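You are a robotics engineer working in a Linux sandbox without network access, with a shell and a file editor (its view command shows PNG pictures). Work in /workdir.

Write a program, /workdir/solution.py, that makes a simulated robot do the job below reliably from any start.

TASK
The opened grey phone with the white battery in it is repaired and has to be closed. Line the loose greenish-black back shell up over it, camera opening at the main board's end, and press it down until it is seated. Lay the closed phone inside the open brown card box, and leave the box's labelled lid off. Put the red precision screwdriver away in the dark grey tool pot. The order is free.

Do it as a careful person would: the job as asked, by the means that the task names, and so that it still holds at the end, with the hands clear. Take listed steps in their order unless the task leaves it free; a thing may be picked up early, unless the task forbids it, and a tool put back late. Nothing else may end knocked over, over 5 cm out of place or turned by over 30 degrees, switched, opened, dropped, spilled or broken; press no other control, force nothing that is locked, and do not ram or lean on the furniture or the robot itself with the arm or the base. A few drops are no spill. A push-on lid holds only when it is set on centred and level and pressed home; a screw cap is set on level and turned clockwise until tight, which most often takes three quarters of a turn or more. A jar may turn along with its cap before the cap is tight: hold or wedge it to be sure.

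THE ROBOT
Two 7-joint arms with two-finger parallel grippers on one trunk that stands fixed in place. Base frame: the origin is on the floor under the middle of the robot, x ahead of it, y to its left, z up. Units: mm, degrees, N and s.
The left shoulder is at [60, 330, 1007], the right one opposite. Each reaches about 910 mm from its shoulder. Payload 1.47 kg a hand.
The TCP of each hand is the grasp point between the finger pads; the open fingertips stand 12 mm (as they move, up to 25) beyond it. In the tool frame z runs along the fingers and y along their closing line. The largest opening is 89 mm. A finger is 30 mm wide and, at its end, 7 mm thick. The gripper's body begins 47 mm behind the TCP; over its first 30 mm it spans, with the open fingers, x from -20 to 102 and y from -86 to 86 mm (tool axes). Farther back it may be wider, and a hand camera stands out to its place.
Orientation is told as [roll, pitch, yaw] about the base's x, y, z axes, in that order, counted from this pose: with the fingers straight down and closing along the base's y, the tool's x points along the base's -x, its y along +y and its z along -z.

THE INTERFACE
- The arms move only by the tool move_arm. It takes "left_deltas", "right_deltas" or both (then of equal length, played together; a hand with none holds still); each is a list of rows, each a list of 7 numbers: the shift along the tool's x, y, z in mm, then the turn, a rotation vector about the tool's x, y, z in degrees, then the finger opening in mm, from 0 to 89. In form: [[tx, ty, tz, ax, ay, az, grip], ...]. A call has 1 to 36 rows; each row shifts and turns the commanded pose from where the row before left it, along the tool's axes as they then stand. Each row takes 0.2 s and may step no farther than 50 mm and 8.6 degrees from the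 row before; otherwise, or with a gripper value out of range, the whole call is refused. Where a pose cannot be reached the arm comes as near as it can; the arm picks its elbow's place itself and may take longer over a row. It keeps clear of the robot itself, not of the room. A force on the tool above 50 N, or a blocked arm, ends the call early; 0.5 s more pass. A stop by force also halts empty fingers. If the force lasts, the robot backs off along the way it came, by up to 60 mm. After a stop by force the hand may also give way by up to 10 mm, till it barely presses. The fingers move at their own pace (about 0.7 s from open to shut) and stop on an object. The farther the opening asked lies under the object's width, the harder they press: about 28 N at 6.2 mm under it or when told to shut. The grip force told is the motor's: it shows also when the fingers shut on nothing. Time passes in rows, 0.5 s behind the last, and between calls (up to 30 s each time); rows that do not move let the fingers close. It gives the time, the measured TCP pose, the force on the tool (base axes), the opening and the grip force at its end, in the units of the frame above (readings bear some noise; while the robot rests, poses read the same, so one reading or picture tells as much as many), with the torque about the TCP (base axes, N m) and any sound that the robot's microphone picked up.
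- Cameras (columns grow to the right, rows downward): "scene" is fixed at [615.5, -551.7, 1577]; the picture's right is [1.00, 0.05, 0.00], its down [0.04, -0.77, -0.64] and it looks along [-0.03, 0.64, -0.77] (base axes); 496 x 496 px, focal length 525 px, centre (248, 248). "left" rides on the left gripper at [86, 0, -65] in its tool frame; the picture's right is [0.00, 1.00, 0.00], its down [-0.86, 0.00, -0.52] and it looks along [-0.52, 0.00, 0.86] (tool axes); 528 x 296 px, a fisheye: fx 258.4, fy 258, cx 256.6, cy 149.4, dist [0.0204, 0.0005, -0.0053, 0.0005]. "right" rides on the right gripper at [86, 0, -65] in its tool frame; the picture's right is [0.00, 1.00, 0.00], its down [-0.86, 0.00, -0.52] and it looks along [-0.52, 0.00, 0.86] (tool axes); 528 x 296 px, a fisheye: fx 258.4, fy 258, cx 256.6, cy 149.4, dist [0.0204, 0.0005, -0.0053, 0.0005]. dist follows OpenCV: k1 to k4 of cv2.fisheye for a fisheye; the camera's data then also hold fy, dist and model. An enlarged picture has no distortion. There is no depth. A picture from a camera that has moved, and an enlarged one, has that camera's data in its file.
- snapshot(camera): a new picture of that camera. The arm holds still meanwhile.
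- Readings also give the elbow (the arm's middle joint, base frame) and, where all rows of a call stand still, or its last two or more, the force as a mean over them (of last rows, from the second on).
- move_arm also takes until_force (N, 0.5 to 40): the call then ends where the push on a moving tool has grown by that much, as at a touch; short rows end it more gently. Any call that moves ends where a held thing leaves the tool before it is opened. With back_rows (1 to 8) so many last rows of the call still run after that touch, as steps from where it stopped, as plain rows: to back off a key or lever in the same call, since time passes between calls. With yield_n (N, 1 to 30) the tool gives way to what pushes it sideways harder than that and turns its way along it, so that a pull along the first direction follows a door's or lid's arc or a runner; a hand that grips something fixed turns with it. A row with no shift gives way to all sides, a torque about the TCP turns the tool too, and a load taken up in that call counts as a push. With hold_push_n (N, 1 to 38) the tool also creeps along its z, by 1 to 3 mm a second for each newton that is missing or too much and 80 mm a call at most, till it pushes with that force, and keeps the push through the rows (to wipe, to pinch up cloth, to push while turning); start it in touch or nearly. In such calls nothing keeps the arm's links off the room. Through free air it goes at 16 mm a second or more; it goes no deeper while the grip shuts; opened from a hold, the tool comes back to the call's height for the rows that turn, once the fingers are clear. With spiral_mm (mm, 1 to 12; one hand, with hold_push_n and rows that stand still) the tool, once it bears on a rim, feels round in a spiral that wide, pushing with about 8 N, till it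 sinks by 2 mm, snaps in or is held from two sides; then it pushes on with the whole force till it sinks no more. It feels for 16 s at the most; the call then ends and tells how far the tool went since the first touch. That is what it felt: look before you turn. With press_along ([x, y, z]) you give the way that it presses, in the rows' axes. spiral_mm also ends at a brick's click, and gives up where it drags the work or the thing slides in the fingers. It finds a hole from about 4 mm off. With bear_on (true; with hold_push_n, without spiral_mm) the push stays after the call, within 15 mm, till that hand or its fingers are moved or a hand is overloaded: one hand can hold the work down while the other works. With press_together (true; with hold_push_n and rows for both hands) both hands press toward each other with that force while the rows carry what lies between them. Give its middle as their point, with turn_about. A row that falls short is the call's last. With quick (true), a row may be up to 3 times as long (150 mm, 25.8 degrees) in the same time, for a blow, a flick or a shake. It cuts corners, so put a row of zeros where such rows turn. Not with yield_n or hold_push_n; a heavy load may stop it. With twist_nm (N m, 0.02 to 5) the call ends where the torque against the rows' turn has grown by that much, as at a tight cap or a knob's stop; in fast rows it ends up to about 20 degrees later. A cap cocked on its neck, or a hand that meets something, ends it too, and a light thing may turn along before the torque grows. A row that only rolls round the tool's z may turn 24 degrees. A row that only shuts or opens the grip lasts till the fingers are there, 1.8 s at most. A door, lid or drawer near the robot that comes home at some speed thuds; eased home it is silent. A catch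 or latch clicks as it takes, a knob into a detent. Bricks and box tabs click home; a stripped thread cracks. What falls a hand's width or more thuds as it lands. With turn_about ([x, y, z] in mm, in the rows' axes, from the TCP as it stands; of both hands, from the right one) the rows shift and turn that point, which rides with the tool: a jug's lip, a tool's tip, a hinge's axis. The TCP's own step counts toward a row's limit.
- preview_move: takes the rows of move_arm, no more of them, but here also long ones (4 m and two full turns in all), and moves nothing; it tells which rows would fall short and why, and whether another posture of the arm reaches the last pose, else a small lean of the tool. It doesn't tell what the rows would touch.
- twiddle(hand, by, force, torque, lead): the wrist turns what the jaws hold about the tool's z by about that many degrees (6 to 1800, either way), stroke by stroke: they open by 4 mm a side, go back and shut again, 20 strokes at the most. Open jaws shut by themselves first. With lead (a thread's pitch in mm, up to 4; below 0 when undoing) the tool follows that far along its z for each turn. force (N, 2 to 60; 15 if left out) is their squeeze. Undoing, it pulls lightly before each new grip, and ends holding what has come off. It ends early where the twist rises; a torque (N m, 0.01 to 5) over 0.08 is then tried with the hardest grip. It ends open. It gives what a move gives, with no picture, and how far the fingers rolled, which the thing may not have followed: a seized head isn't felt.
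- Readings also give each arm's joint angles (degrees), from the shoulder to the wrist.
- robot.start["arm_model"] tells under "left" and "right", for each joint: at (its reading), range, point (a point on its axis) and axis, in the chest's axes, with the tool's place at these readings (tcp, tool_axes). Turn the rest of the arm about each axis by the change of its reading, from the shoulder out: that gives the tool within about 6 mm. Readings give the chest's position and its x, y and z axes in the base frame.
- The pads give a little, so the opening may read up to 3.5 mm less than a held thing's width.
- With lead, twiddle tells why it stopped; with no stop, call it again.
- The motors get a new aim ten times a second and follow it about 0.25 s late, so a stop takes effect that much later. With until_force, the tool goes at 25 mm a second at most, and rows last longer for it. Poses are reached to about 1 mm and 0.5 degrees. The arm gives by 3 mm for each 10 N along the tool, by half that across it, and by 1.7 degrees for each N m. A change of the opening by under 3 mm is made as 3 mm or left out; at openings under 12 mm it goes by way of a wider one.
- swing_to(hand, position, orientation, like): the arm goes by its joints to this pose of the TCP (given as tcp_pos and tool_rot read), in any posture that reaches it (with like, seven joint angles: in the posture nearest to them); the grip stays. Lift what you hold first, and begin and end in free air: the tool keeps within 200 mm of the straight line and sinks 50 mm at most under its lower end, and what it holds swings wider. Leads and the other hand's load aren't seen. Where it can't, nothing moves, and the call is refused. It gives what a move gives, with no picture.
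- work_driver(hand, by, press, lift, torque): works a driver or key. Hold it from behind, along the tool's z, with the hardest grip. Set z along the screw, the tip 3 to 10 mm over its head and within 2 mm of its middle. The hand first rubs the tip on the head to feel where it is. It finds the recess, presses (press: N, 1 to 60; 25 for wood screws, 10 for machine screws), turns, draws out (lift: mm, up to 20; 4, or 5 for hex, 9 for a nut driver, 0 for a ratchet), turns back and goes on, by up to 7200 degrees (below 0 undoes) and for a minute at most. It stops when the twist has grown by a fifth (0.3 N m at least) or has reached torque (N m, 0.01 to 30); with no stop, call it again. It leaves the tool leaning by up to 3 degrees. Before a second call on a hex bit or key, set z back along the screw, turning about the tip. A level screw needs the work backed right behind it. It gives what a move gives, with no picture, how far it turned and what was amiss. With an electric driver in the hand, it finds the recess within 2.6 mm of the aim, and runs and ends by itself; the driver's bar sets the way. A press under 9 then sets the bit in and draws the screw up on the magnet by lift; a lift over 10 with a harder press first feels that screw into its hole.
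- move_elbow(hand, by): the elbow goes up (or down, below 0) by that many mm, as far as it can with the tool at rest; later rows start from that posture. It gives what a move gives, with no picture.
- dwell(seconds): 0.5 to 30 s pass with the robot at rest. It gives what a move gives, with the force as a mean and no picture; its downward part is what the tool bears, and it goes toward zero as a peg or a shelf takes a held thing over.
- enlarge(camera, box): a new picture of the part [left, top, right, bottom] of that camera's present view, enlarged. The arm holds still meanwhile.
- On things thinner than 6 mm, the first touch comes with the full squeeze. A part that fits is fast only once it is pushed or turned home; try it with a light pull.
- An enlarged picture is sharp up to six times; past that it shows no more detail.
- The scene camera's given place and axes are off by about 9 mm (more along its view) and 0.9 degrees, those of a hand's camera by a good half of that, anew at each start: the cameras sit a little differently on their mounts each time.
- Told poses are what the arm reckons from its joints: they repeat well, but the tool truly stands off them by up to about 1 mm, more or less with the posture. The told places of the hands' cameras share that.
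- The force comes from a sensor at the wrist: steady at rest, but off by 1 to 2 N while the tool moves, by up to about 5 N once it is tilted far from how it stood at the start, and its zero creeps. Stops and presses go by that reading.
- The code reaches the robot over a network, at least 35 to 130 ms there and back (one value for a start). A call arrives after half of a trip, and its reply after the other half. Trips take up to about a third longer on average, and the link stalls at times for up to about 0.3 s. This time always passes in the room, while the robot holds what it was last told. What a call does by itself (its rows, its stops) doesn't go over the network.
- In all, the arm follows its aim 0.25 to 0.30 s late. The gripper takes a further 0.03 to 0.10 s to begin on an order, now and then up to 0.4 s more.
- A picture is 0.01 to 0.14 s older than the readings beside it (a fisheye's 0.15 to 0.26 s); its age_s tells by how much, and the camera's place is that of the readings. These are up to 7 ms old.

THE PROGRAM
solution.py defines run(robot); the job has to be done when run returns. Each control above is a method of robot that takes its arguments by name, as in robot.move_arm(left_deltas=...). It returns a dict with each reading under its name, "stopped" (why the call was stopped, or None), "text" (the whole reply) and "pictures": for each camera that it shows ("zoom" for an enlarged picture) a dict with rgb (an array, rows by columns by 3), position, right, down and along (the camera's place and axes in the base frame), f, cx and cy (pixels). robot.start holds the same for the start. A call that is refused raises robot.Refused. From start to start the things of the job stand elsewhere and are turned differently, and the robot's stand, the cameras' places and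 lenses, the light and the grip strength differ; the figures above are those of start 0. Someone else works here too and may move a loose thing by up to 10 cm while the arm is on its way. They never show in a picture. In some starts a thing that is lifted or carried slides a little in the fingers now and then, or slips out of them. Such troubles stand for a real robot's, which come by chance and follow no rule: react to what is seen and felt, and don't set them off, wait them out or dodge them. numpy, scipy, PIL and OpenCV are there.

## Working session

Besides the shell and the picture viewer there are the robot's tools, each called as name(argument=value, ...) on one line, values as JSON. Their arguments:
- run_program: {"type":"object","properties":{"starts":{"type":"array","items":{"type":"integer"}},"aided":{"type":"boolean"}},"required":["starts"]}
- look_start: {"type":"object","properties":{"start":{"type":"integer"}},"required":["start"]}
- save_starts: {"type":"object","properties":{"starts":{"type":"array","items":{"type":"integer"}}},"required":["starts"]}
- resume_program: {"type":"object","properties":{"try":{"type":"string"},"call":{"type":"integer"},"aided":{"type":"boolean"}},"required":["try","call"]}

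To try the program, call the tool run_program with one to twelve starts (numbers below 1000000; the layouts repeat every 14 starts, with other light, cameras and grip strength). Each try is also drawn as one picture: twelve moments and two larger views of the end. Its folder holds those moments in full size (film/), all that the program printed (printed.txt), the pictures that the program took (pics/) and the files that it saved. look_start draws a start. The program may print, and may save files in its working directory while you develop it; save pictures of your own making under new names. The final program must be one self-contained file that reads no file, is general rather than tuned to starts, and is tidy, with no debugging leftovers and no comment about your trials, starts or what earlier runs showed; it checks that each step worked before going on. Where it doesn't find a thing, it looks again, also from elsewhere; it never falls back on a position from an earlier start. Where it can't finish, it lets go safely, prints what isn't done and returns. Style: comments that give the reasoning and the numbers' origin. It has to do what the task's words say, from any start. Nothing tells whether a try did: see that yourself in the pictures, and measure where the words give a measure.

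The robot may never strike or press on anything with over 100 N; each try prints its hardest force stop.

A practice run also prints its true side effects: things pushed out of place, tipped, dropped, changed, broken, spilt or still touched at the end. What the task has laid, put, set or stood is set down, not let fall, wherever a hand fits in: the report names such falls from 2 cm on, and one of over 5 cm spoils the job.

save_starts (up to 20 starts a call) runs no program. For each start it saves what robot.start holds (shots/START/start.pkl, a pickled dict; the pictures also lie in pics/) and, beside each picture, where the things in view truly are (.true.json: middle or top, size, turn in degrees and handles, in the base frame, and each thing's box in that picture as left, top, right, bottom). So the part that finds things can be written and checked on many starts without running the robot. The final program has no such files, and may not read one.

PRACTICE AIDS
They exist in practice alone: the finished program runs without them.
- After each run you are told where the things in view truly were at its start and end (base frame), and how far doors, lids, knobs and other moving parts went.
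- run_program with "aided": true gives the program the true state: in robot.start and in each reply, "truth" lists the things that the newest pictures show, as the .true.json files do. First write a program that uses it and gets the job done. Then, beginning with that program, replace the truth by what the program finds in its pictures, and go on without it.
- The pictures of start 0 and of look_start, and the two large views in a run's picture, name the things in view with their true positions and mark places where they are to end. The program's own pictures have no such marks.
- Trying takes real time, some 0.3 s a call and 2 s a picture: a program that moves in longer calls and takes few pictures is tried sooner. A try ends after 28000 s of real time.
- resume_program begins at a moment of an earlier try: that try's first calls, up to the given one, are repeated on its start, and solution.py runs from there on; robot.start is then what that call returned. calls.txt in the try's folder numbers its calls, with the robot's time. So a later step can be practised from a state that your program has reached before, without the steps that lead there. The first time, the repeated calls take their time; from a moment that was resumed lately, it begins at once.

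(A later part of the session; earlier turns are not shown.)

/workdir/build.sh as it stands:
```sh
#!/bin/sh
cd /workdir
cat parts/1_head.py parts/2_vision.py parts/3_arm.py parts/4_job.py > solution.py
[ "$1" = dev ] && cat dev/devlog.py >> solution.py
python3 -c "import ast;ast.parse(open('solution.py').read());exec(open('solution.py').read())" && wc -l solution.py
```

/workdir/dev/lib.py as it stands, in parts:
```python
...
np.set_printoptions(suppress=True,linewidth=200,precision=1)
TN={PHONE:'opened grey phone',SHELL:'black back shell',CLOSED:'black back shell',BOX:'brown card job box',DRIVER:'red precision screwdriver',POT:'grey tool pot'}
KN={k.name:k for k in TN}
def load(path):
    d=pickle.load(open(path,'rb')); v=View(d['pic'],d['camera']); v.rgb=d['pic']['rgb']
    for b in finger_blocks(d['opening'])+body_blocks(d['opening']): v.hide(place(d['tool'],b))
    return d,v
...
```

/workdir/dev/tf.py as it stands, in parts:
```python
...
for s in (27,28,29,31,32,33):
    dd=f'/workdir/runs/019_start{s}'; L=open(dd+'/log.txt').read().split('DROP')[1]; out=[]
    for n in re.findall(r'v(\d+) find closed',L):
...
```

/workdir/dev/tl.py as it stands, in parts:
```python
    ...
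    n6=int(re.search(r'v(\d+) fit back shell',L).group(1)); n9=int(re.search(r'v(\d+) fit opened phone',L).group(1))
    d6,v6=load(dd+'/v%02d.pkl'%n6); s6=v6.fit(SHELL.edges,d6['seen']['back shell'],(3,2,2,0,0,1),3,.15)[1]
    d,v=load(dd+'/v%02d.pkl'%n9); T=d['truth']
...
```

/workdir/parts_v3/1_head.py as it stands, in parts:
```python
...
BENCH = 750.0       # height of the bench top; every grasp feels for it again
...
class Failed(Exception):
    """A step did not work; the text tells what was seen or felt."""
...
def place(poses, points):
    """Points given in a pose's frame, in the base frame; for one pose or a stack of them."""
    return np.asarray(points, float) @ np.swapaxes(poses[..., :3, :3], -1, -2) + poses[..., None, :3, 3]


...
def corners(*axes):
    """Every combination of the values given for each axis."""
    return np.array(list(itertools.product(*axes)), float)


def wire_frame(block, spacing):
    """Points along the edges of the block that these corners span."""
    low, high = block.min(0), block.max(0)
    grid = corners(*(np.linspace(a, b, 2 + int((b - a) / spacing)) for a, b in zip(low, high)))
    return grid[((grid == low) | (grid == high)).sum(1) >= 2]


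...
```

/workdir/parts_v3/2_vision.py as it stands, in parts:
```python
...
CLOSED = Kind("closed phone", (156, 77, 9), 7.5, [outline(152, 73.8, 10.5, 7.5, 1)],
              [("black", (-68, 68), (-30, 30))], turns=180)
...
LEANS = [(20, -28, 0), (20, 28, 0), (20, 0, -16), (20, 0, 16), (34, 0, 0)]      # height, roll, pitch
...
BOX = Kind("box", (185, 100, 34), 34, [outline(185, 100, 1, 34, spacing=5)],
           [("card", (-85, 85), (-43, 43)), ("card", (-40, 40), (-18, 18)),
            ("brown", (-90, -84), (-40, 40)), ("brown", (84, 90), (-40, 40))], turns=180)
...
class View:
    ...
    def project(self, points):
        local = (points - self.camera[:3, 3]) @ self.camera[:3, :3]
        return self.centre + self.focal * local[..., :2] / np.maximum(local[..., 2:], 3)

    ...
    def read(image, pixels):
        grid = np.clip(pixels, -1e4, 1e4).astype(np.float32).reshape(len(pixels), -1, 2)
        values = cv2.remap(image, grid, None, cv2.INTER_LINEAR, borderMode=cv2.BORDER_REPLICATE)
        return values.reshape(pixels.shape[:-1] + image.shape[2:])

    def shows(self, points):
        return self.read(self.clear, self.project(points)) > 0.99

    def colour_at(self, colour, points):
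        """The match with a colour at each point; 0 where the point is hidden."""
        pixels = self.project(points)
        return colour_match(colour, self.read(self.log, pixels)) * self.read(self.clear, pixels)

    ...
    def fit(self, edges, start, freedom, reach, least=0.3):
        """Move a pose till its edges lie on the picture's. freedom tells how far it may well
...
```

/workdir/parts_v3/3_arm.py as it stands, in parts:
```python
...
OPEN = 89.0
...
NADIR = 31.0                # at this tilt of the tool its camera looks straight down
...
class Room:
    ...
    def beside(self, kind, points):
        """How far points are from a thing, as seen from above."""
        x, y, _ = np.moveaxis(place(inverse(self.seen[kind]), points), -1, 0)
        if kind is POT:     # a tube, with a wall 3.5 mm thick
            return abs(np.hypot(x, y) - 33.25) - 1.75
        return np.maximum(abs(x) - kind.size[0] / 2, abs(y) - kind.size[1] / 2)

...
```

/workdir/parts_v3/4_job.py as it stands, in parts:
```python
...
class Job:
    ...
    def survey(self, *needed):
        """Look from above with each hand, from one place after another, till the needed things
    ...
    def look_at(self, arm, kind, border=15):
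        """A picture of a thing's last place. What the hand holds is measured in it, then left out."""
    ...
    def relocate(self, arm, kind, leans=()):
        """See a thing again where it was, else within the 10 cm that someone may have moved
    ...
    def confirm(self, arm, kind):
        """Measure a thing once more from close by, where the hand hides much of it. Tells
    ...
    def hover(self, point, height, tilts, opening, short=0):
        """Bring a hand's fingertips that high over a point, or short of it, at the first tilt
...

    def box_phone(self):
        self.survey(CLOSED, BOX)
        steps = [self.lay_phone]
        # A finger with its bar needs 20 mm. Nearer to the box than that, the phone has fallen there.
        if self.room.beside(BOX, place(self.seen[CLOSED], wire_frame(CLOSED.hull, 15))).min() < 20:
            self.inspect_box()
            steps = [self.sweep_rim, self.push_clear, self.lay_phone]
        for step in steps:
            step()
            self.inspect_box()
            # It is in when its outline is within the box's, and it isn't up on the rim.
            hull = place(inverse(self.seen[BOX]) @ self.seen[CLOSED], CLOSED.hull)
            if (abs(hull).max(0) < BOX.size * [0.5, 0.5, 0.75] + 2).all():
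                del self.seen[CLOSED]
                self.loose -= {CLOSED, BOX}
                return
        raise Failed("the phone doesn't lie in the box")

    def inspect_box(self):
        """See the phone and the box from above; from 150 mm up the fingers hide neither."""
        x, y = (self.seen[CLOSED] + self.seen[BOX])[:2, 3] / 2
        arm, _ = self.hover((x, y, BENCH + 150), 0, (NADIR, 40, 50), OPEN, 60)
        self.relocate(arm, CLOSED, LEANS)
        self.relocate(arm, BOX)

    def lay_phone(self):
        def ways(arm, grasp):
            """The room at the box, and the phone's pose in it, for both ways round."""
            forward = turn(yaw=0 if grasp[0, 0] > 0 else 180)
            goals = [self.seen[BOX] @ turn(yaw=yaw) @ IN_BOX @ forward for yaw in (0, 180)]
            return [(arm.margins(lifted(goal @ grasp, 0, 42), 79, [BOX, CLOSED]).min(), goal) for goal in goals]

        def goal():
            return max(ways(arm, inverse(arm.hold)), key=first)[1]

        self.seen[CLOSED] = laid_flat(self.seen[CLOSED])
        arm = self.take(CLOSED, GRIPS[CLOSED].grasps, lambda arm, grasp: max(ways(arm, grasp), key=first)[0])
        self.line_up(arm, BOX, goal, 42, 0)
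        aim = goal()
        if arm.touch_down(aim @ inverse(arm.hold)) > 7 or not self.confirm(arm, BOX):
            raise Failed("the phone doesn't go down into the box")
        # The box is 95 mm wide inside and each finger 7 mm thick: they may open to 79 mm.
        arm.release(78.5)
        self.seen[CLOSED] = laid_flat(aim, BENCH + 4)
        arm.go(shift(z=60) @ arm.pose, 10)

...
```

View /workdir/viz/m1.jpg

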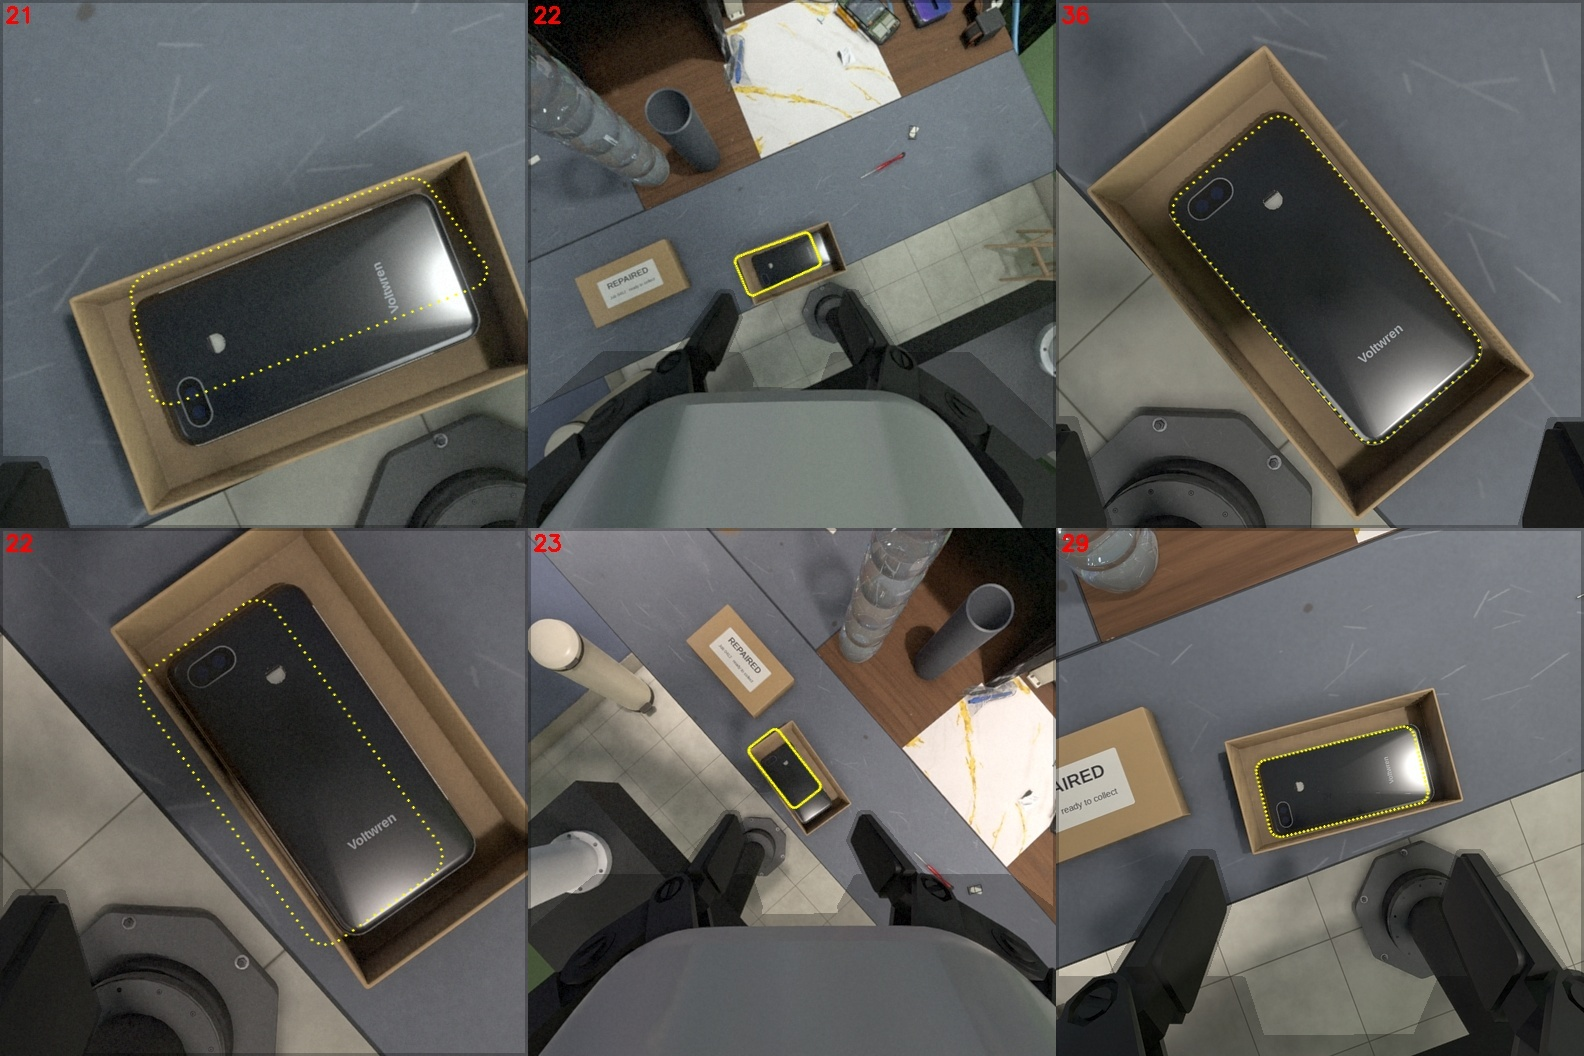

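```bash
cd /workdir/dev && cat lib.py && cat > tb.py <<'E'
from lib import *
import glob,re
for d in sorted(glob.glob('../runs/02[01]_start*')):
    log=open(d+'/log.txt').read(); log=log[log.index('DROP'):]
    out=[]
    for m in re.finditer(r' v(\d+) judge box',log):
        r,v=load(d+'/v%02d.pkl'%int(m[1]))
        if r['load']: continue
        box=r['seen']['box']; t=r['truth'].get('black back shell')
        s,p=v.fit(BOX.edges,box,(5,5,2,0,0,3),5)
        walls=[corners(np.linspace(-60,60,25),[sd*47],[32]) for sd in(-1,1)]+[corners([sd*89],np.linspace(-25,25,25),[32]) for sd in(-1,1)]
        w=[v.colour_at('brown',place(p,x)).mean() for x in walls]
        sh=[v.shows(place(p,x)).mean() for x in walls]
        mid=v.colour_at('brown',place(p,corners(np.linspace(-40,40,9),np.linspace(-18,18,5),[12]))).mean()
        out.append('%s v%s s%.2f walls %s shows %.1f mid %.2f z%s'%(d[-11:],m[1],s,np.round(w,2),min(sh),mid,t and t['centre'][2]))
    print('\n'.join(out[:5]))
E
python3 tb.py
```

```text
import pickle,sys,json,glob,re,numpy as np
exec(''.join(open('/workdir/parts/'+f).read() for f in ('1_head.py','2_vision.py','3_arm.py','4_job.py')))
np.set_printoptions(suppress=True,linewidth=200,precision=1)
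TN={PHONE:'opened grey phone',SHELL:'black back shell',CLOSED:'black back shell',BOX:'brown card job box',DRIVER:'red precision screwdriver',POT:'grey tool pot'}
KN={k.name:k for k in TN}
def load(path):
    d=pickle.load(open(path,'rb')); v=View(d['pic'],d['camera']); v.rgb=d['pic']['rgb']
    for b in finger_blocks(d['opening'])+body_blocks(d['opening']): v.hide(place(d['tool'],b))
    return d,v
def layout(n):
    out={}
    for f in glob.glob(f'/workdir/shots/{n%14}/**/*.true.json',recursive=True):
        j=json.load(open(f))
        for t in (j if isinstance(j,list) else j.get('things',[])):
            if 'centre' in t: out[t['name']]=t
            elif 'top' in t: out.setdefault(t['name'],dict(t,centre=t['top']))
    out.setdefault('black back shell',dict(centre=np.add(out['opened grey phone']['centre'],[-125,-141,1]),yaw=-90))
    return out
def terr(kind,pose,t):
    off={PHONE:90,SHELL:90,CLOSED:90,BOX:0,DRIVER:94,POT:0}[kind]
    per=360 if kind in (SHELL,CLOSED) else max(kind.turns,1)
    a=wrapped((yaw_of(pose)-t['yaw']-off)*360/per)*per/360
    return np.linalg.norm(pose[:2,3]-t['centre'][:2]),a
020_start27 v20 s0.81 walls [0.  0.6 0.2 0.8] shows 0.5 mid 0.15 z775.0
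020_start27 v23 s0.79 walls [0.  0.7 0.1 0.8] shows 0.3 mid 0.14 z775.0
020_start27 v25 s0.81 walls [0.  0.6 0.2 0.8] shows 0.5 mid 0.14 z775.0
020_start27 v28 s0.78 walls [0.  0.7 0.2 0.8] shows 0.3 mid 0.13 z775.0
020_start27 v31 s0.78 walls [0.  0.7 0.2 0.8] shows 0.3 mid 0.12 z775.0
020_start28 v22 s0.82 walls [0.9 0.  0.2 0.9] shows 0.5 mid 0.20 z776.0
020_start28 v25 s0.68 walls [0.9 0.  0.3 0.9] shows 0.5 mid 0.20 z776.0
020_start28 v28 s0.81 walls [0.9 0.  0.2 0.9] shows 0.5 mid 0.20 z776.0
020_start28 v31 s0.81 walls [0.9 0.  0.2 0.9] shows 0.5 mid 0.21 z776.0
020_start28 v34 s0.81 walls [0.9 0.  0.2 0.9] shows 0.5 mid 0.20 z776.0
020_start29 v23 s0.60 walls [0.8 0.5 0.3 0.8] shows 0.4 mid 0.72 z755.0
020_start29 v25 s0.93 walls [0.8 0.6 0.3 0.8] shows 0.4 mid 0.72 z755.0
020_start29 v27 s0.96 walls [0.8 0.6 0.2 0.8] shows 0.3 mid 0.73 z755.0
020_start29 v29 s0.96 walls [0.9 0.6 0.3 0.8] shows 0.4 mid 0.73 z755.0
020_start29 v31 s0.96 walls [0.9 0.6 0.3 0.8] shows 0.3 mid 0.73 z755.0
020_start31 v20 s0.81 walls [0.8 0.7 0.8 0.9] shows 0.8 mid 0.83 z771.0
020_start32 v21 s0.87 walls [0.5 0.3 0.  0.6] shows 0.6 mid 0.09 z778.0
020_start32 v24 s0.88 walls [0.5 0.3 0.  0.6] shows 0.3 mid 0.00 z775.0
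020_start32 v27 s0.90 walls [0.5 0.3 0.  0.6] shows 0.3 mid 0.00 z775.0
020_start32 v30 s0.94 walls [0.5 0.3 0.  0.5] shows 0.3 mid 0.00 z774.0
020_start32 v33 s0.90 walls [0.5 0.3 0.  0.5] shows 0.3 mid 0.00 z773.0
020_start33 v20 s0.75 walls [0.9 0.7 0.  0.9] shows 0.8 mid 0.85 z776.0
020_start33 v32 s0.68 walls [0.9 0.7 0.  0.9] shows 0.8 mid 0.84 z775.0
020_start33 v40 s0.82 walls [0.9 0.7 0.  0.9] shows 0.8 mid 0.86 z774.0
020_start33 v47 s0.81 walls [0.9 0.7 0.  0.9] shows 0.8 mid 0.85 z774.0
020_start33 v56 s0.91 walls [0.9 0.7 0.1 0.9] shows 0.8 mid 0.86 z773.0
021_start27 v20 s0.86 walls [0.  0.7 0.7 0.8] shows 1.0 mid 0.14 z776.0
021_start27 v23 s0.89 walls [0.7 0.6 0.4 0.6] shows 1.0 mid 0.00 z759.0
021_start27 v26 s0.89 walls [0.8 0.7 0.4 0.8] shows 1.0 mid 0.00 z759.0
021_start27 v29 s0.87 walls [0.7 0.6 0.3 0.6] shows 1.0 mid 0.00 z759.0
021_start27 v32 s0.89 walls [0.8 0.7 0.4 0.8] shows 1.0 mid 0.00 z759.0
021_start28 v21 s0.85 walls [0.9 0.  0.6 0.9] shows 1.0 mid 0.20 z776.0
021_start28 v24 s0.91 walls [0.9 0.7 0.5 0.9] shows 1.0 mid 0.00 z759.0
021_start28 v27 s0.89 walls [0.9 0.8 0.5 0.9] shows 1.0 mid 0.00 z759.0
021_start28 v30 s0.89 walls [0.9 0.7 0.4 0.9] shows 1.0 mid 0.00 z759.0
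021_start29 v22 s0.82 walls [0.8 0.6 0.9 0.8] shows 1.0 mid 0.72 z755.0
021_start29 v24 s0.75 walls [0.9 0.8 0.9 0.9] shows 1.0 mid 0.79 z755.0
021_start29 v27 s0.75 walls [0.9 0.8 0.9 0.9] shows 1.0 mid 0.79 z755.0
021_start29 v36 s0.84 walls [0.8 0.7 0.6 0.8] shows 1.0 mid 0.00 z759.0
021_start31 v20 s0.73 walls [0.9 0.8 0.9 0.9] shows 1.0 mid 0.83 z771.0
021_start31 v23 s0.90 walls [0.9 0.8 0.9 0.9] shows 1.0 mid 0.82 z755.0
021_start31 v26 s0.98 walls [0.5 0.8 0.9 0.9] shows 0.6 mid 0.82 z755.0
021_start31 v35 s0.85 walls [0.7 0.6 0.6 0.8] shows 1.0 mid 0.00 z759.0
021_start32 v20 s0.84 walls [0.5 0.3 0.  0.6] shows 1.0 mid 0.09 z778.0
021_start32 v23 s0.86 walls [0.5 0.3 0.2 0.5] shows 1.0 mid 0.00 z759.0
021_start33 v20 s0.65 walls [0.9 0.9 0.  0.9] shows 1.0 mid 0.88 z776.0
021_start33 v23 s0.98 walls [0.9 0.9 1.  0.9] shows 1.0 mid 0.87 z755.0
021_start33 v25 s0.98 walls [0.9 0.9 0.9 0.9] shows 1.0 mid 0.88 z755.0
021_start33 v33 s0.89 walls [0.9 0.6 0.9 0.8] shows 1.0 mid 0.00 z759.0
```

```bash
cd /workdir/dev && cat > tb.py <<'E'
from lib import *
np.set_printoptions(precision=2)
for d in sorted(glob.glob('../runs/02[01]_start*')):
    log=open(d+'/log.txt').read(); log=log[log.index('DROP'):]
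    out=[]
    for m in re.finditer(r' v(\d+) judge box',log):
        r,v=load(d+'/v%02d.pkl'%int(m[1]))
        if r['load']: continue
        box=r['seen']['box']; t=r['truth'].get('black back shell')
        s,p=v.fit(BOX.edges,box,(5,5,2,0,0,3),5)
        res=[]
        for ins in ((1,2,3),(2,3,4),(1.5,3,4.5)):
            walls=[corners(np.linspace(-60,60,25),sd*(50-np.array(ins)),[34]).reshape(25,3,3) for sd in(-1,1)]+[corners(sd*(92.5-np.array(ins)),np.linspace(-25,25,25),[34]).reshape(3,25,3).swapaxes(0,1) for sd in(-1,1)]
            res.append(min(v.colour_at('brown',place(p,x)).max(1).mean() for x in walls))
        mid=v.colour_at('brown',place(p,corners(np.linspace(-40,40,9),np.linspace(-18,18,5),[12]))).mean()
        if mid<.5: out.append('%s v%s s%.2f walls %s mid %.2f z%s'%(d[-11:],m[1],s,np.round(res,2),mid,t and t['centre'][2]))
    if out: print('\n'.join(out[:2]+out[2:][-3:]))
E
python3 tb.py
```

```text
020_start27 v20 s0.81 walls [0. 0. 0.] mid 0.15 z775.0
020_start27 v23 s0.79 walls [0. 0. 0.] mid 0.14 z775.0
020_start27 v144 s0.80 walls [0.15 0.02 0.06] mid 0.00 z773.0
020_start27 v147 s0.81 walls [0.15 0.02 0.06] mid 0.00 z773.0
020_start27 v150 s0.80 walls [0.13 0.01 0.05] mid 0.00 z773.0
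020_start28 v22 s0.82 walls [0. 0. 0.] mid 0.20 z776.0
020_start28 v25 s0.68 walls [0. 0. 0.] mid 0.20 z776.0
020_start28 v34 s0.81 walls [0. 0. 0.] mid 0.20 z776.0
020_start28 v37 s0.81 walls [0. 0. 0.] mid 0.20 z776.0
020_start28 v40 s0.83 walls [0. 0. 0.] mid 0.20 z776.0
020_start32 v21 s0.87 walls [0. 0. 0.] mid 0.09 z778.0
020_start32 v24 s0.88 walls [0. 0. 0.] mid 0.00 z775.0
020_start32 v57 s0.90 walls [0. 0. 0.] mid 0.00 z773.0
020_start32 v60 s0.92 walls [0.15 0.09 0.14] mid 0.00 z759.0
020_start32 v63 s0.90 walls [0.16 0.11 0.17] mid 0.00 z759.0
021_start27 v20 s0.86 walls [0. 0. 0.] mid 0.14 z776.0
021_start27 v23 s0.89 walls [0.57 0.42 0.49] mid 0.00 z759.0
021_start27 v35 s0.87 walls [0.49 0.39 0.42] mid 0.00 z759.0
021_start27 v37 s0.91 walls [0.67 0.51 0.57] mid 0.00 z759.0
021_start27 v39 s0.91 walls [0.71 0.52 0.6 ] mid 0.00 z759.0
021_start28 v21 s0.85 walls [0. 0. 0.] mid 0.20 z776.0
021_start28 v24 s0.91 walls [0.8  0.63 0.8 ] mid 0.00 z759.0
021_start28 v27 s0.89 walls [0.84 0.59 0.77] mid 0.00 z759.0
021_start28 v30 s0.89 walls [0.84 0.51 0.68] mid 0.00 z759.0
021_start29 v36 s0.84 walls [0.79 0.63 0.69] mid 0.00 z759.0
021_start31 v35 s0.85 walls [0.63 0.61 0.64] mid 0.00 z759.0
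021_start32 v20 s0.84 walls [0. 0. 0.] mid 0.09 z778.0
021_start32 v23 s0.86 walls [0.36 0.26 0.35] mid 0.00 z759.0
021_start33 v33 s0.89 walls [0.84 0.75 0.79] mid 0.00 z759.0
```

```bash
cd /workdir/dev && cat > tb.py <<'E'
from lib import *
np.set_printoptions(precision=2)
rows=[]
for d in sorted(glob.glob('../runs/02[01]_start*')):
    log=open(d+'/log.txt').read(); log=log[log.index('DROP'):]
    for m in re.finditer(r' v(\d+) judge box',log):
        r,v=load(d+'/v%02d.pkl'%int(m[1]))
        if r['load']: continue
        box=r['seen']['box']; t=r['truth'].get('black back shell')
        s,p=v.fit(BOX.edges,box,(5,5,2,0,0,3),5)
        def warmth(pts): return np.median(v.read(v.log,v.project(place(p,pts)))@[1,0,-1])
        res=[]
        for ins in (1.5,2.5,3.5):
            walls=[corners(np.linspace(-60,60,25),[sd*(50-ins)],[34]) for sd in(-1,1)]+[corners([sd*(92.5-ins)],np.linspace(-25,25,25),[34]) for sd in(-1,1)]
            res.append(min(warmth(w) for w in walls)-warmth(corners(np.linspace(-50,50,9),np.linspace(-20,20,5),[12])))
        inside=t and t['centre'][2]==759
        rows.append((bool(inside),d[-11:],res))
for k in sorted({r[:2] for r in rows}):
    a=np.array([r[2] for r in rows if r[:2]==k]); print(k,len(a),a.min(0),a.max(0))
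E
python3 tb.py
```

```text
(False, '020_start27') 43 [-0.06 -0.08 -0.09] [0.16 0.1  0.05]
(False, '020_start28') 7 [-0.4  -0.42 -0.41] [-0.37 -0.38 -0.38]
(False, '020_start29') 7 [-0.62 -0.56 -0.55] [-0.17 -0.13 -0.2 ]
(False, '020_start31') 1 [-0.17 -0.03 -0.05] [-0.17 -0.03 -0.05]
(False, '020_start32') 13 [-0.03 -0.01 -0.03] [0.15 0.14 0.16]
(False, '020_start33') 7 [-0.64 -0.63 -0.62] [-0.18 -0.03  0.01]
(False, '021_start27') 1 [-0.08 -0.08 -0.08] [-0.08 -0.08 -0.08]
(False, '021_start28') 1 [-0.16 -0.16 -0.17] [-0.16 -0.16 -0.17]
(False, '021_start29') 3 [-0.05 -0.02 -0.04] [-0.02 -0.01 -0.02]
(False, '021_start31') 3 [-0.06 -0.07 -0.04] [-0.    0.03  0.01]
(False, '021_start32') 1 [-0.03 -0.02 -0.03] [-0.03 -0.02 -0.03]
(False, '021_start33') 3 [-0.6 -0.6 -0.6] [-0.07  0.02  0.02]
(True, '020_start32') 2 [0.09 0.1  0.09] [0.1  0.1  0.11]
(True, '021_start27') 7 [0.49 0.46 0.45] [0.53 0.5  0.48]
(True, '021_start28') 3 [0.51 0.41 0.4 ] [0.55 0.43 0.43]
(True, '021_start29') 1 [0.58 0.55 0.58] [0.58 0.55 0.58]
(True, '021_start31') 1 [0.57 0.56 0.56] [0.57 0.56 0.56]
(True, '021_start32') 1 [0.57 0.49 0.51] [0.57 0.49 0.51]
(True, '021_start33') 1 [0.53 0.54 0.57] [0.53 0.54 0.57]
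```

```bash
cd /workdir && python3 - <<'E'
p='parts/4_job.py'; s=open(p).read()
i=s.index('    def box_phone('); j=s.index('    def lay_phone(')
s=s[:i]+'''    def box_phone(self):
        self.survey(CLOSED, BOX)
        # A finger with its bar needs 20 mm. Nearer to the box than that, the phone has fallen there.
        if self.room.beside(BOX, place(self.seen[CLOSED], wire_frame(CLOSED.hull, 15))).min() > 20:
            self.lay_phone()
        remedies = [self.sweep_rim, self.push_clear, self.lay_phone]
        while not self.lies_in_box():
            if not remedies:
                raise Failed("the phone doesn't lie in the box")
            remedies.pop(0)()
        del self.seen[CLOSED]
        self.loose -= {CLOSED, BOX}

    def lies_in_box(self):
        """Look down from 150 mm, where the fingers are out of the way. With the phone in the
        box, card shows on all four rims but not in the middle. Else see where the phone is."""
        def warmth(xs, ys, z):
            """Red over blue, which is 0.5 more for card than for the phone, with or without glare."""
            points = place(self.seen[BOX], corners(np.linspace(*xs, 9), np.linspace(*ys, 9), [z]))
            return np.median(view.read(view.log, view.project(points)) @ [1, 0, -1])

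        x, y = (self.seen[CLOSED] + self.seen[BOX])[:2, 3] / 2
        arm, _ = self.hover((x, y, BENCH + 150), 0, (NADIR, 40, 50), OPEN, 60)
        if not self.confirm(arm, BOX):
            self.relocate(arm, BOX)
        view = self.look_at(arm, BOX)
        rims = [warmth(*ranges, BOX.level) for side in (-1, 1)
                for ranges in (((-60, 60), [side * 48] * 2), ([side * 90.5] * 2, (-25, 25)))]
        if min(rims) > warmth((-50, 50), (-20, 20), 12) + 0.28:
            return True
        self.relocate(arm, CLOSED, LEANS)
        return False

'''+s[j:]
open(p,'w').write(s)
E
./build.sh dev
```

```text
1375 solution.py
```

run_program(starts=[39,40,41,42,43,44,45,46,47,48,50,52], aided=true)

```text
start 39: the program ran to its end; ended at 197 s after 97 calls; force stops 0; side effects: none; picture: runs/022_start39/film.png
truly, at the start (base frame, mm): opened grey phone middle [765.0, -129.0, 753.0], turned -90.0 degrees; brown card job box top [619.0, 100.0, 752.0], turned 89.0 degrees; red precision screwdriver middle [594.0, -171.0, 754.0], turned 0.0 degrees; grey tool pot middle [804.0, 170.0, 790.0], turned 4.0 degrees; black back shell middle [640.0, -270.0, 754.0], turned -90.0 degrees; brown card job box middle [619.0, 100.0, 767.0], turned 89.0 degrees; loudspeaker module middle [701.0, -149.0, 755.0], turned -90.0 degrees; blue bottle cap middle [788.0, 279.0, 1061.0], turned -50.0 degrees
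truly, at the end (base frame, mm): brown card job box top [619.0, 100.0, 752.0], turned 90.0 degrees; red precision screwdriver middle [800.0, 172.0, 796.0], turned -172.0 degrees; grey tool pot middle [804.0, 170.0, 790.0], turned 4.0 degrees; brown card job box lid middle [580.0, 400.0, 758.0], turned -90.0 degrees; blue bottle cap middle [788.0, 279.0, 1061.0], turned -50.0 degrees
truly, parts that move: grey phone power key slides from 0 (shut) to 1 (open) mm: -0 at the start, -0 to -0 on the way, -0 at the end; black phone power key slides from 0 (shut) to 1 (open) mm: -0 at the start, -0 to -0 on the way, -0 at the end; clear swing hood turns from 0 (shut) to 72 (open) degrees: -0 at the start, -0 to -0 on the way, -0 at the end; watch bracelet end turns from 0 (shut) to 100 (open) degrees: -0 at the start, -0 to -0 on the way, -0 at the end
Done: close the phone. Done: lay the closed phone in the box. Done: put the screwdriver in the pot. | 26 pics 410 s real

start 40: the program ran to its end; ended at 188 s after 93 calls; force stops 0; side effects: none; picture: runs/022_start40/film.png
truly, at the start (base frame, mm): opened grey phone middle [715.0, -79.0, 753.0], turned -90.0 degrees; brown card job box top [495.0, 34.0, 752.0], turned 17.0 degrees; red precision screwdriver middle [544.0, -121.0, 754.0], turned 0.0 degrees; grey tool pot middle [697.0, 138.0, 790.0], turned -108.0 degrees; brown card job box middle [495.0, 34.0, 767.0], turned 17.0 degrees; blue bottle cap middle [738.0, 329.0, 1061.0], turned -50.0 degrees; black back shell middle [590.0, -220.0, 754.0], turned -90.0 degrees
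truly, at the end (base frame, mm): opened grey phone middle [498.0, 35.0, 757.0], turned -71.0 degrees; brown card job box top [494.0, 35.0, 752.0], turned 16.0 degrees; red precision screwdriver middle [692.0, 144.0, 796.0], turned 133.0 degrees; grey tool pot middle [697.0, 138.0, 790.0], turned -108.0 degrees; blue bottle cap middle [738.0, 329.0, 1061.0], turned -50.0 degrees; brown card job box lid middle [530.0, 450.0, 758.0], turned -90.0 degrees; large water bottle middle [738.0, 329.0, 907.0], turned -50.0 degrees
truly, parts that move: clear swing hood turns from 0 (shut) to 72 (open) degrees: -0 at the start, -0 to -0 on the way, -0 at the end; grey phone power key slides from 0 (shut) to 1 (open) mm: -0 at the start, -0 to -0 on the way, -0 at the end; black phone power key slides from 0 (shut) to 1 (open) mm: -0 at the start, -0 to -0 on the way, -0 at the end; watch bracelet end turns from 0 (shut) to 100 (open) degrees: -0 at the start, -0 to -0 on the way, -0 at the end
Done: close the phone. Done: lay the closed phone in the box. Done: put the screwdriver in the pot. | 24 pics 392 s real

start 41: the program ran to its end; ended at 193 s after 96 calls; force stops 0; side effects: none; picture: runs/022_start41/film.png
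truly, at the start (base frame, mm): opened grey phone middle [765.0, -79.0, 753.0], turned -90.0 degrees; brown card job box top [484.0, 141.0, 752.0], turned -94.0 degrees; red precision screwdriver middle [594.0, -121.0, 754.0], turned 0.0 degrees; grey tool pot middle [767.0, 216.0, 790.0], turned -171.0 degrees; black back shell middle [640.0, -220.0, 754.0], turned -90.0 degrees; brown card job box middle [484.0, 141.0, 767.0], turned -94.0 degrees; loudspeaker module middle [701.0, -99.0, 755.0], turned -90.0 degrees; white phone battery middle [751.0, -79.0, 755.0], turned -90.0 degrees
truly, at the end (base frame, mm): opened grey phone middle [485.0, 144.0, 757.0], turned -4.0 degrees; brown card job box top [485.0, 140.0, 752.0], turned -94.0 degrees; red precision screwdriver middle [751.0, 207.0, 802.0], turned 50.0 degrees; grey tool pot middle [766.0, 216.0, 790.0], turned -171.0 degrees; brown card job box lid middle [580.0, 450.0, 758.0], turned -90.0 degrees; blue bottle cap middle [788.0, 329.0, 1061.0], turned -50.0 degrees; black main board middle [489.0, 193.0, 759.0], turned -4.0 degrees; large water bottle middle [788.0, 329.0, 907.0], turned -50.0 degrees
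truly, parts that move: grey phone power key slides from 0 (shut) to 1 (open) mm: -0 at the start, -0 to -0 on the way, -0 at the end; black phone power key slides from 0 (shut) to 1 (open) mm: -0 at the start, -0 to -0 on the way, -0 at the end; clear swing hood turns from 0 (shut) to 72 (open) degrees: -0 at the start, -0 to -0 on the way, -0 at the end
Done: close the phone. Done: lay the closed phone in the box. Done: put the screwdriver in the pot. | 24 pics 408 s real

start 42: the program ran to its end; ended at 264 s after 132 calls; force stops 0; side effects: none; picture: runs/022_start42/film.png
truly, at the start (base frame, mm): opened grey phone middle [765.0, -129.0, 753.0], turned -90.0 degrees; brown card job box top [511.0, 153.0, 752.0], turned 84.0 degrees; red precision screwdriver middle [594.0, -171.0, 754.0], turned 0.0 degrees; grey tool pot middle [874.0, 151.0, 790.0], turned 39.0 degrees; brown card job box middle [511.0, 153.0, 767.0], turned 84.0 degrees; black back shell middle [640.0, -270.0, 754.0], turned -90.0 degrees; loudspeaker module middle [701.0, -149.0, 755.0], turned -90.0 degrees
truly, at the end (base frame, mm): opened grey phone middle [513.0, 156.0, 757.0], turned -6.0 degrees; brown card job box top [512.0, 152.0, 752.0], turned 84.0 degrees; red precision screwdriver middle [873.0, 143.0, 796.0], turned -132.0 degrees; grey tool pot middle [874.0, 151.0, 790.0], turned 39.0 degrees; brown card job box lid middle [580.0, 400.0, 758.0], turned -90.0 degrees; blue bottle cap middle [788.0, 279.0, 1061.0], turned -50.0 degrees; black main board middle [519.0, 205.0, 759.0], turned -6.0 degrees
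truly, parts that move: clear swing hood turns from 0 (shut) to 72 (open) degrees: -0 at the start, -0 to -0 on the way, -0 at the end; watch bracelet end turns from 0 (shut) to 100 (open) degrees: -0 at the start, -0 to -0 on the way, -0 at the end; grey phone power key slides from 0 (shut) to 1 (open) mm: -0 at the start, -0 to -0 on the way, -0 at the end; black phone power key slides from 0 (shut) to 1 (open) mm: -0 at the start, -0 to -0 on the way, -0 at the end
Trouble (close the phone): the back shell has left the fingers. Done: close the phone. Done: lay the closed phone in the box. Done: put the screwdriver in the pot. | 33 pics 500 s real

start 43: the program ran to its end; ended at 232 s after 112 calls; force stops 0; side effects: none; picture: runs/022_start43/film.png
truly, at the start (base frame, mm): opened grey phone middle [815.0, -29.0, 753.0], turned -90.0 degrees; brown card job box top [671.0, 194.0, 752.0], turned 76.0 degrees; red precision screwdriver middle [644.0, -71.0, 754.0], turned 0.0 degrees; grey tool pot middle [845.0, 226.0, 790.0], turned -53.0 degrees
truly, at the end (base frame, mm): opened grey phone middle [670.0, 192.0, 757.0], turned -15.0 degrees; brown card job box top [670.0, 193.0, 752.0], turned 76.0 degrees; red precision screwdriver middle [847.0, 232.0, 796.0], turned -69.0 degrees; grey tool pot middle [845.0, 226.0, 790.0], turned -53.0 degrees; brown card job box lid middle [630.0, 500.0, 758.0], turned -90.0 degrees; blue bottle cap middle [838.0, 379.0, 1061.0], turned -50.0 degrees
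truly, parts that move: grey phone power key slides from 0 (shut) to 1 (open) mm: -0 at the start, -0 to -0 on the way, -0 at the end; black phone power key slides from 0 (shut) to 1 (open) mm: -0 at the start, -0 to -0 on the way, -0 at the end
Done: close the phone. Done: lay the closed phone in the box. Done: put the screwdriver in the pot. | 27 pics 459 s real

start 44: the program ran to its end; ended at 383 s after 191 calls; force stops 0; side effects: none; picture: runs/022_start44/film.png
truly, at the start (base frame, mm): opened grey phone middle [815.0, -79.0, 753.0], turned -90.0 degrees; brown card job box top [534.0, -79.0, 752.0], turned -81.0 degrees; red precision screwdriver middle [644.0, -121.0, 754.0], turned 0.0 degrees; grey tool pot middle [853.0, 157.0, 790.0], turned -126.0 degrees; brown card job box middle [534.0, -79.0, 767.0], turned -81.0 degrees; black back shell middle [690.0, -220.0, 754.0], turned -90.0 degrees; blue bottle cap middle [838.0, 329.0, 1061.0], turned -50.0 degrees
truly, at the end (base frame, mm): opened grey phone middle [535.0, -82.0, 757.0], turned 8.0 degrees; brown card job box top [533.0, -79.0, 752.0], turned -81.0 degrees; red precision screwdriver middle [852.0, 149.0, 796.0], turned -89.0 degrees; grey tool pot middle [853.0, 157.0, 790.0], turned -126.0 degrees; brown card job box lid middle [630.0, 450.0, 758.0], turned -90.0 degrees; blue bottle cap middle [838.0, 329.0, 1061.0], turned -50.0 degrees
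truly, parts that move: grey phone power key slides from 0 (shut) to 1 (open) mm: -0 at the start, -0 to -0 on the way, -0 at the end; black phone power key slides from 0 (shut) to 1 (open) mm: -0 at the start, -0 to -0 on the way, -0 at the end; clear swing hood turns from 0 (shut) to 72 (open) degrees: -0 at the start, -0 to -0 on the way, -0 at the end; watch bracelet end turns from 0 (shut) to 100 (open) degrees: -0 at the start, -0 to -0 on the way, -0 at the end
Trouble (close the phone): the opened phone is no longer where it was seen. Trouble (close the phone): the opened phone is no longer where it was seen. Done: close the phone. Trouble (lay the closed phone in the box): the closed phone has left the fingers. Done: lay the closed phone in the box. Done: put the screwdriver in the pot. | 49 pics 665 s real

start 45: the program ran to its end; ended at 229 s after 111 calls; force stops 0; side effects: none; picture: runs/022_start45/film.png
truly, at the start (base frame, mm): opened grey phone middle [765.0, -79.0, 753.0], turned -90.0 degrees; brown card job box top [609.0, 73.0, 752.0], turned -136.0 degrees; red precision screwdriver middle [594.0, -121.0, 754.0], turned 0.0 degrees; grey tool pot middle [869.0, 178.0, 790.0], turned 83.0 degrees; brown card job box middle [609.0, 73.0, 767.0], turned -136.0 degrees
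truly, at the end (base frame, mm): opened grey phone middle [608.0, 74.0, 757.0], turned -46.0 degrees; brown card job box top [608.0, 74.0, 752.0], turned -136.0 degrees; red precision screwdriver middle [867.0, 171.0, 796.0], turned -117.0 degrees; grey tool pot middle [869.0, 178.0, 790.0], turned 83.0 degrees; brown card job box lid middle [580.0, 450.0, 758.0], turned -90.0 degrees; blue bottle cap middle [788.0, 329.0, 1061.0], turned -50.0 degrees; large water bottle middle [788.0, 329.0, 907.0], turned -50.0 degrees
truly, parts that move: grey phone power key slides from 0 (shut) to 1 (open) mm: -0 at the start, -0 to -0 on the way, -0 at the end; black phone power key slides from 0 (shut) to 1 (open) mm: -0 at the start, -0 to -0 on the way, -0 at the end; watch bracelet end turns from 0 (shut) to 100 (open) degrees: -0 at the start, -0 to -0 on the way, -0 at the end
Done: close the phone. Done: lay the closed phone in the box. Done: put the screwdriver in the pot. | 25 pics 443 s real

start 46: the program ran to its end; ended at 200 s after 96 calls; force stops 0; side effects: none; picture: runs/022_start46/film.png
truly, at the start (base frame, mm): opened grey phone middle [765.0, -129.0, 753.0], turned -90.0 degrees; brown card job box top [514.0, 94.0, 752.0], turned 84.0 degrees; red precision screwdriver middle [594.0, -171.0, 754.0], turned 0.0 degrees; grey tool pot middle [762.0, 96.0, 790.0], turned 156.0 degrees; brown card job box middle [514.0, 94.0, 767.0], turned 84.0 degrees; black back shell middle [640.0, -270.0, 754.0], turned -90.0 degrees
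truly, at the end (base frame, mm): opened grey phone middle [514.0, 96.0, 757.0], turned -8.0 degrees; brown card job box top [514.0, 93.0, 752.0], turned 84.0 degrees; red precision screwdriver middle [765.0, 89.0, 796.0], turned -86.0 degrees; grey tool pot middle [762.0, 96.0, 790.0], turned 156.0 degrees; brown card job box lid middle [580.0, 400.0, 758.0], turned -90.0 degrees; blue bottle cap middle [788.0, 279.0, 1061.0], turned -50.0 degrees
truly, parts that move: grey phone power key slides from 0 (shut) to 1 (open) mm: -0 at the start, -0 to -0 on the way, -0 at the end; black phone power key slides from 0 (shut) to 1 (open) mm: -0 at the start, -0 to -0 on the way, -0 at the end; clear swing hood turns from 0 (shut) to 72 (open) degrees: -0 at the start, -0 to -0 on the way, -0 at the end
Done: close the phone. Done: lay the closed phone in the box. Done: put the screwdriver in the pot. | 25 pics 420 s real

start 47: the program ran to its end; ended at 246 s after 111 calls; force stops 0; side effects: none; picture: runs/022_start47/film.png
truly, at the start (base frame, mm): opened grey phone middle [765.0, -79.0, 753.0], turned -90.0 degrees; brown card job box top [565.0, 93.0, 752.0], turned -61.0 degrees; red precision screwdriver middle [594.0, -121.0, 754.0], turned 0.0 degrees; grey tool pot middle [753.0, 131.0, 790.0], turned 176.0 degrees; brown card job box middle [565.0, 93.0, 767.0], turned -61.0 degrees; blue bottle cap middle [788.0, 329.0, 1061.0], turned -50.0 degrees; brown card job box lid middle [580.0, 450.0, 758.0], turned -90.0 degrees; large water bottle middle [788.0, 329.0, 907.0], turned -50.0 degrees
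truly, at the end (base frame, mm): opened grey phone middle [566.0, 93.0, 757.0], turned 27.0 degrees; brown card job box top [567.0, 93.0, 752.0], turned -61.0 degrees; red precision screwdriver middle [757.0, 128.0, 796.0], turned 106.0 degrees; grey tool pot middle [754.0, 132.0, 790.0], turned 176.0 degrees; brown card job box lid middle [580.0, 450.0, 758.0], turned -90.0 degrees; large water bottle middle [788.0, 329.0, 907.0], turned -50.0 degrees
truly, parts that move: grey phone power key slides from 0 (shut) to 1 (open) mm: -0 at the start, -0 to -0 on the way, -0 at the end; black phone power key slides from 0 (shut) to 1 (open) mm: -0 at the start, -0 to -0 on the way, -0 at the end; watch bracelet end turns from 0 (shut) to 100 (open) degrees: -0 at the start, -0 to -0 on the way, -0 at the end
Done: close the phone. Done: lay the closed phone in the box. Trouble (put the screwdriver in the pot): the screwdriver has left the fingers. Done: put the screwdriver in the pot. | 30 pics 484 s real

start 48: the program ran to its end; ended at 201 s after 94 calls; force stops 0; side effects: none; picture: runs/022_start48/film.png
truly, at the start (base frame, mm): opened grey phone middle [765.0, -79.0, 753.0], turned -90.0 degrees; brown card job box top [515.0, 224.0, 752.0], turned 173.0 degrees; red precision screwdriver middle [594.0, -121.0, 754.0], turned 0.0 degrees; grey tool pot middle [784.0, 199.0, 790.0], turned -19.0 degrees; brown card job box middle [515.0, 224.0, 767.0], turned 173.0 degrees; blue bottle cap middle [788.0, 329.0, 1061.0], turned -50.0 degrees; large water bottle middle [788.0, 329.0, 907.0], turned -50.0 degrees; brown card job box lid middle [580.0, 450.0, 758.0], turned -90.0 degrees
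truly, at the end (base frame, mm): opened grey phone middle [517.0, 223.0, 757.0], turned -96.0 degrees; brown card job box top [514.0, 224.0, 752.0], turned 173.0 degrees; red precision screwdriver middle [787.0, 197.0, 796.0], turned -57.0 degrees; grey tool pot middle [784.0, 199.0, 790.0], turned -19.0 degrees; brown card job box lid middle [580.0, 450.0, 758.0], turned -90.0 degrees; blue bottle cap middle [788.0, 329.0, 1061.0], turned -50.0 degrees; white phone battery middle [503.0, 224.0, 759.0], turned -96.0 degrees; loudspeaker module middle [451.0, 210.0, 758.0], turned -96.0 degrees; black back shell middle [517.0, 223.0, 759.0], turned -96.0 degrees; brown card job box middle [514.0, 224.0, 767.0], turned 173.0 degrees; black main board middle [567.0, 218.0, 759.0], turned -96.0 degrees; large water bottle middle [788.0, 329.0, 907.0], turned -50.0 degrees
truly, parts that move: grey phone power key slides from 0 (shut) to 1 (open) mm: -0 at the start, -0 to -0 on the way, -0 at the end; black phone power key slides from 0 (shut) to 1 (open) mm: -0 at the start, -0 to -0 on the way, -0 at the end; watch bracelet end turns from 0 (shut) to 100 (open) degrees: -0 at the start, -0 to -0 on the way, -0 at the end; clear swing hood turns from 0 (shut) to 72 (open) degrees: -0 at the start, -0 to -0 on the way, -0 at the end
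Done: close the phone. Done: lay the closed phone in the box. Done: put the screwdriver in the pot. | 24 pics 406 s real

start 50: the program ran to its end; ended at 306 s after 140 calls; force stops 0; side effects: none; picture: runs/022_start50/film.png
truly, at the start (base frame, mm): opened grey phone middle [765.0, -79.0, 753.0], turned -90.0 degrees; brown card job box top [548.0, 266.0, 752.0], turned 1.0 degrees; red precision screwdriver middle [594.0, -121.0, 754.0], turned 0.0 degrees; grey tool pot middle [905.0, 324.0, 790.0], turned -13.0 degrees; brown card job box middle [548.0, 266.0, 767.0], turned 1.0 degrees; blue bottle cap middle [788.0, 329.0, 1061.0], turned -50.0 degrees; brown card job box lid middle [580.0, 450.0, 758.0], turned -90.0 degrees; large water bottle middle [788.0, 329.0, 907.0], turned -50.0 degrees
truly, at the end (base frame, mm): opened grey phone middle [552.0, 266.0, 757.0], turned -89.0 degrees; brown card job box top [548.0, 267.0, 752.0], turned 1.0 degrees; red precision screwdriver middle [906.0, 302.0, 804.0], turned 64.0 degrees; grey tool pot middle [905.0, 324.0, 790.0], turned -12.0 degrees; brown card job box lid middle [580.0, 450.0, 758.0], turned -90.0 degrees; blue bottle cap middle [788.0, 329.0, 1061.0], turned -50.0 degrees; loudspeaker module middle [488.0, 245.0, 758.0], turned -89.0 degrees; white phone battery middle [538.0, 265.0, 759.0], turned -89.0 degrees; black back shell middle [552.0, 266.0, 759.0], turned -89.0 degrees; brown card job box middle [548.0, 267.0, 767.0], turned 1.0 degrees; large water bottle middle [788.0, 329.0, 907.0], turned -50.0 degrees
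truly, parts that move: grey phone power key slides from 0 (shut) to 1 (open) mm: -0 at the start, -0 to -0 on the way, -0 at the end; black phone power key slides from 0 (shut) to 1 (open) mm: -0 at the start, -0 to -0 on the way, -0 at the end; watch bracelet end turns from 0 (shut) to 100 (open) degrees: -0 at the start, -0 to -0 on the way, -0 at the end; clear swing hood turns from 0 (shut) to 72 (open) degrees: -0 at the start, -0 to -0 on the way, -0 at the end
Done: close the phone. Trouble (lay the closed phone in the box): the closed phone has left the fingers. Done: lay the closed phone in the box. Trouble (put the screwdriver in the pot): the screwdriver has left the fingers. Done: put the screwdriver in the pot. | 34 pics 561 s real

start 52: the program ran to its end; ended at 229 s after 115 calls; force stops 0; side effects: none; picture: runs/022_start52/film.png
truly, at the start (base frame, mm): opened grey phone middle [765.0, -79.0, 753.0], turned -90.0 degrees; brown card job box top [635.0, 72.0, 752.0], turned 41.0 degrees; red precision screwdriver middle [594.0, -121.0, 754.0], turned 0.0 degrees; grey tool pot middle [903.0, 297.0, 790.0], turned 76.0 degrees
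truly, at the end (base frame, mm): opened grey phone middle [637.0, 73.0, 757.0], turned -49.0 degrees; brown card job box top [634.0, 72.0, 752.0], turned 41.0 degrees; red precision screwdriver middle [901.0, 274.0, 803.0], turned 66.0 degrees; grey tool pot middle [903.0, 297.0, 790.0], turned 76.0 degrees; brown card job box lid middle [580.0, 450.0, 758.0], turned -90.0 degrees; blue bottle cap middle [788.0, 329.0, 1061.0], turned -50.0 degrees; large water bottle middle [788.0, 329.0, 907.0], turned -50.0 degrees
truly, parts that move: grey phone power key slides from 0 (shut) to 1 (open) mm: -0 at the start, -0 to -0 on the way, -0 at the end; black phone power key slides from 0 (shut) to 1 (open) mm: -0 at the start, -0 to -0 on the way, -0 at the end; clear swing hood turns from 0 (shut) to 72 (open) degrees: -0 at the start, -0 to -0 on the way, -0 at the end; watch bracelet end turns from 0 (shut) to 100 (open) degrees: -0 at the start, -0 to -0 on the way, -0 at the end
Done: close the phone. Done: lay the closed phone in the box. Done: put the screwdriver in the pot. | 27 pics 460 s real
```

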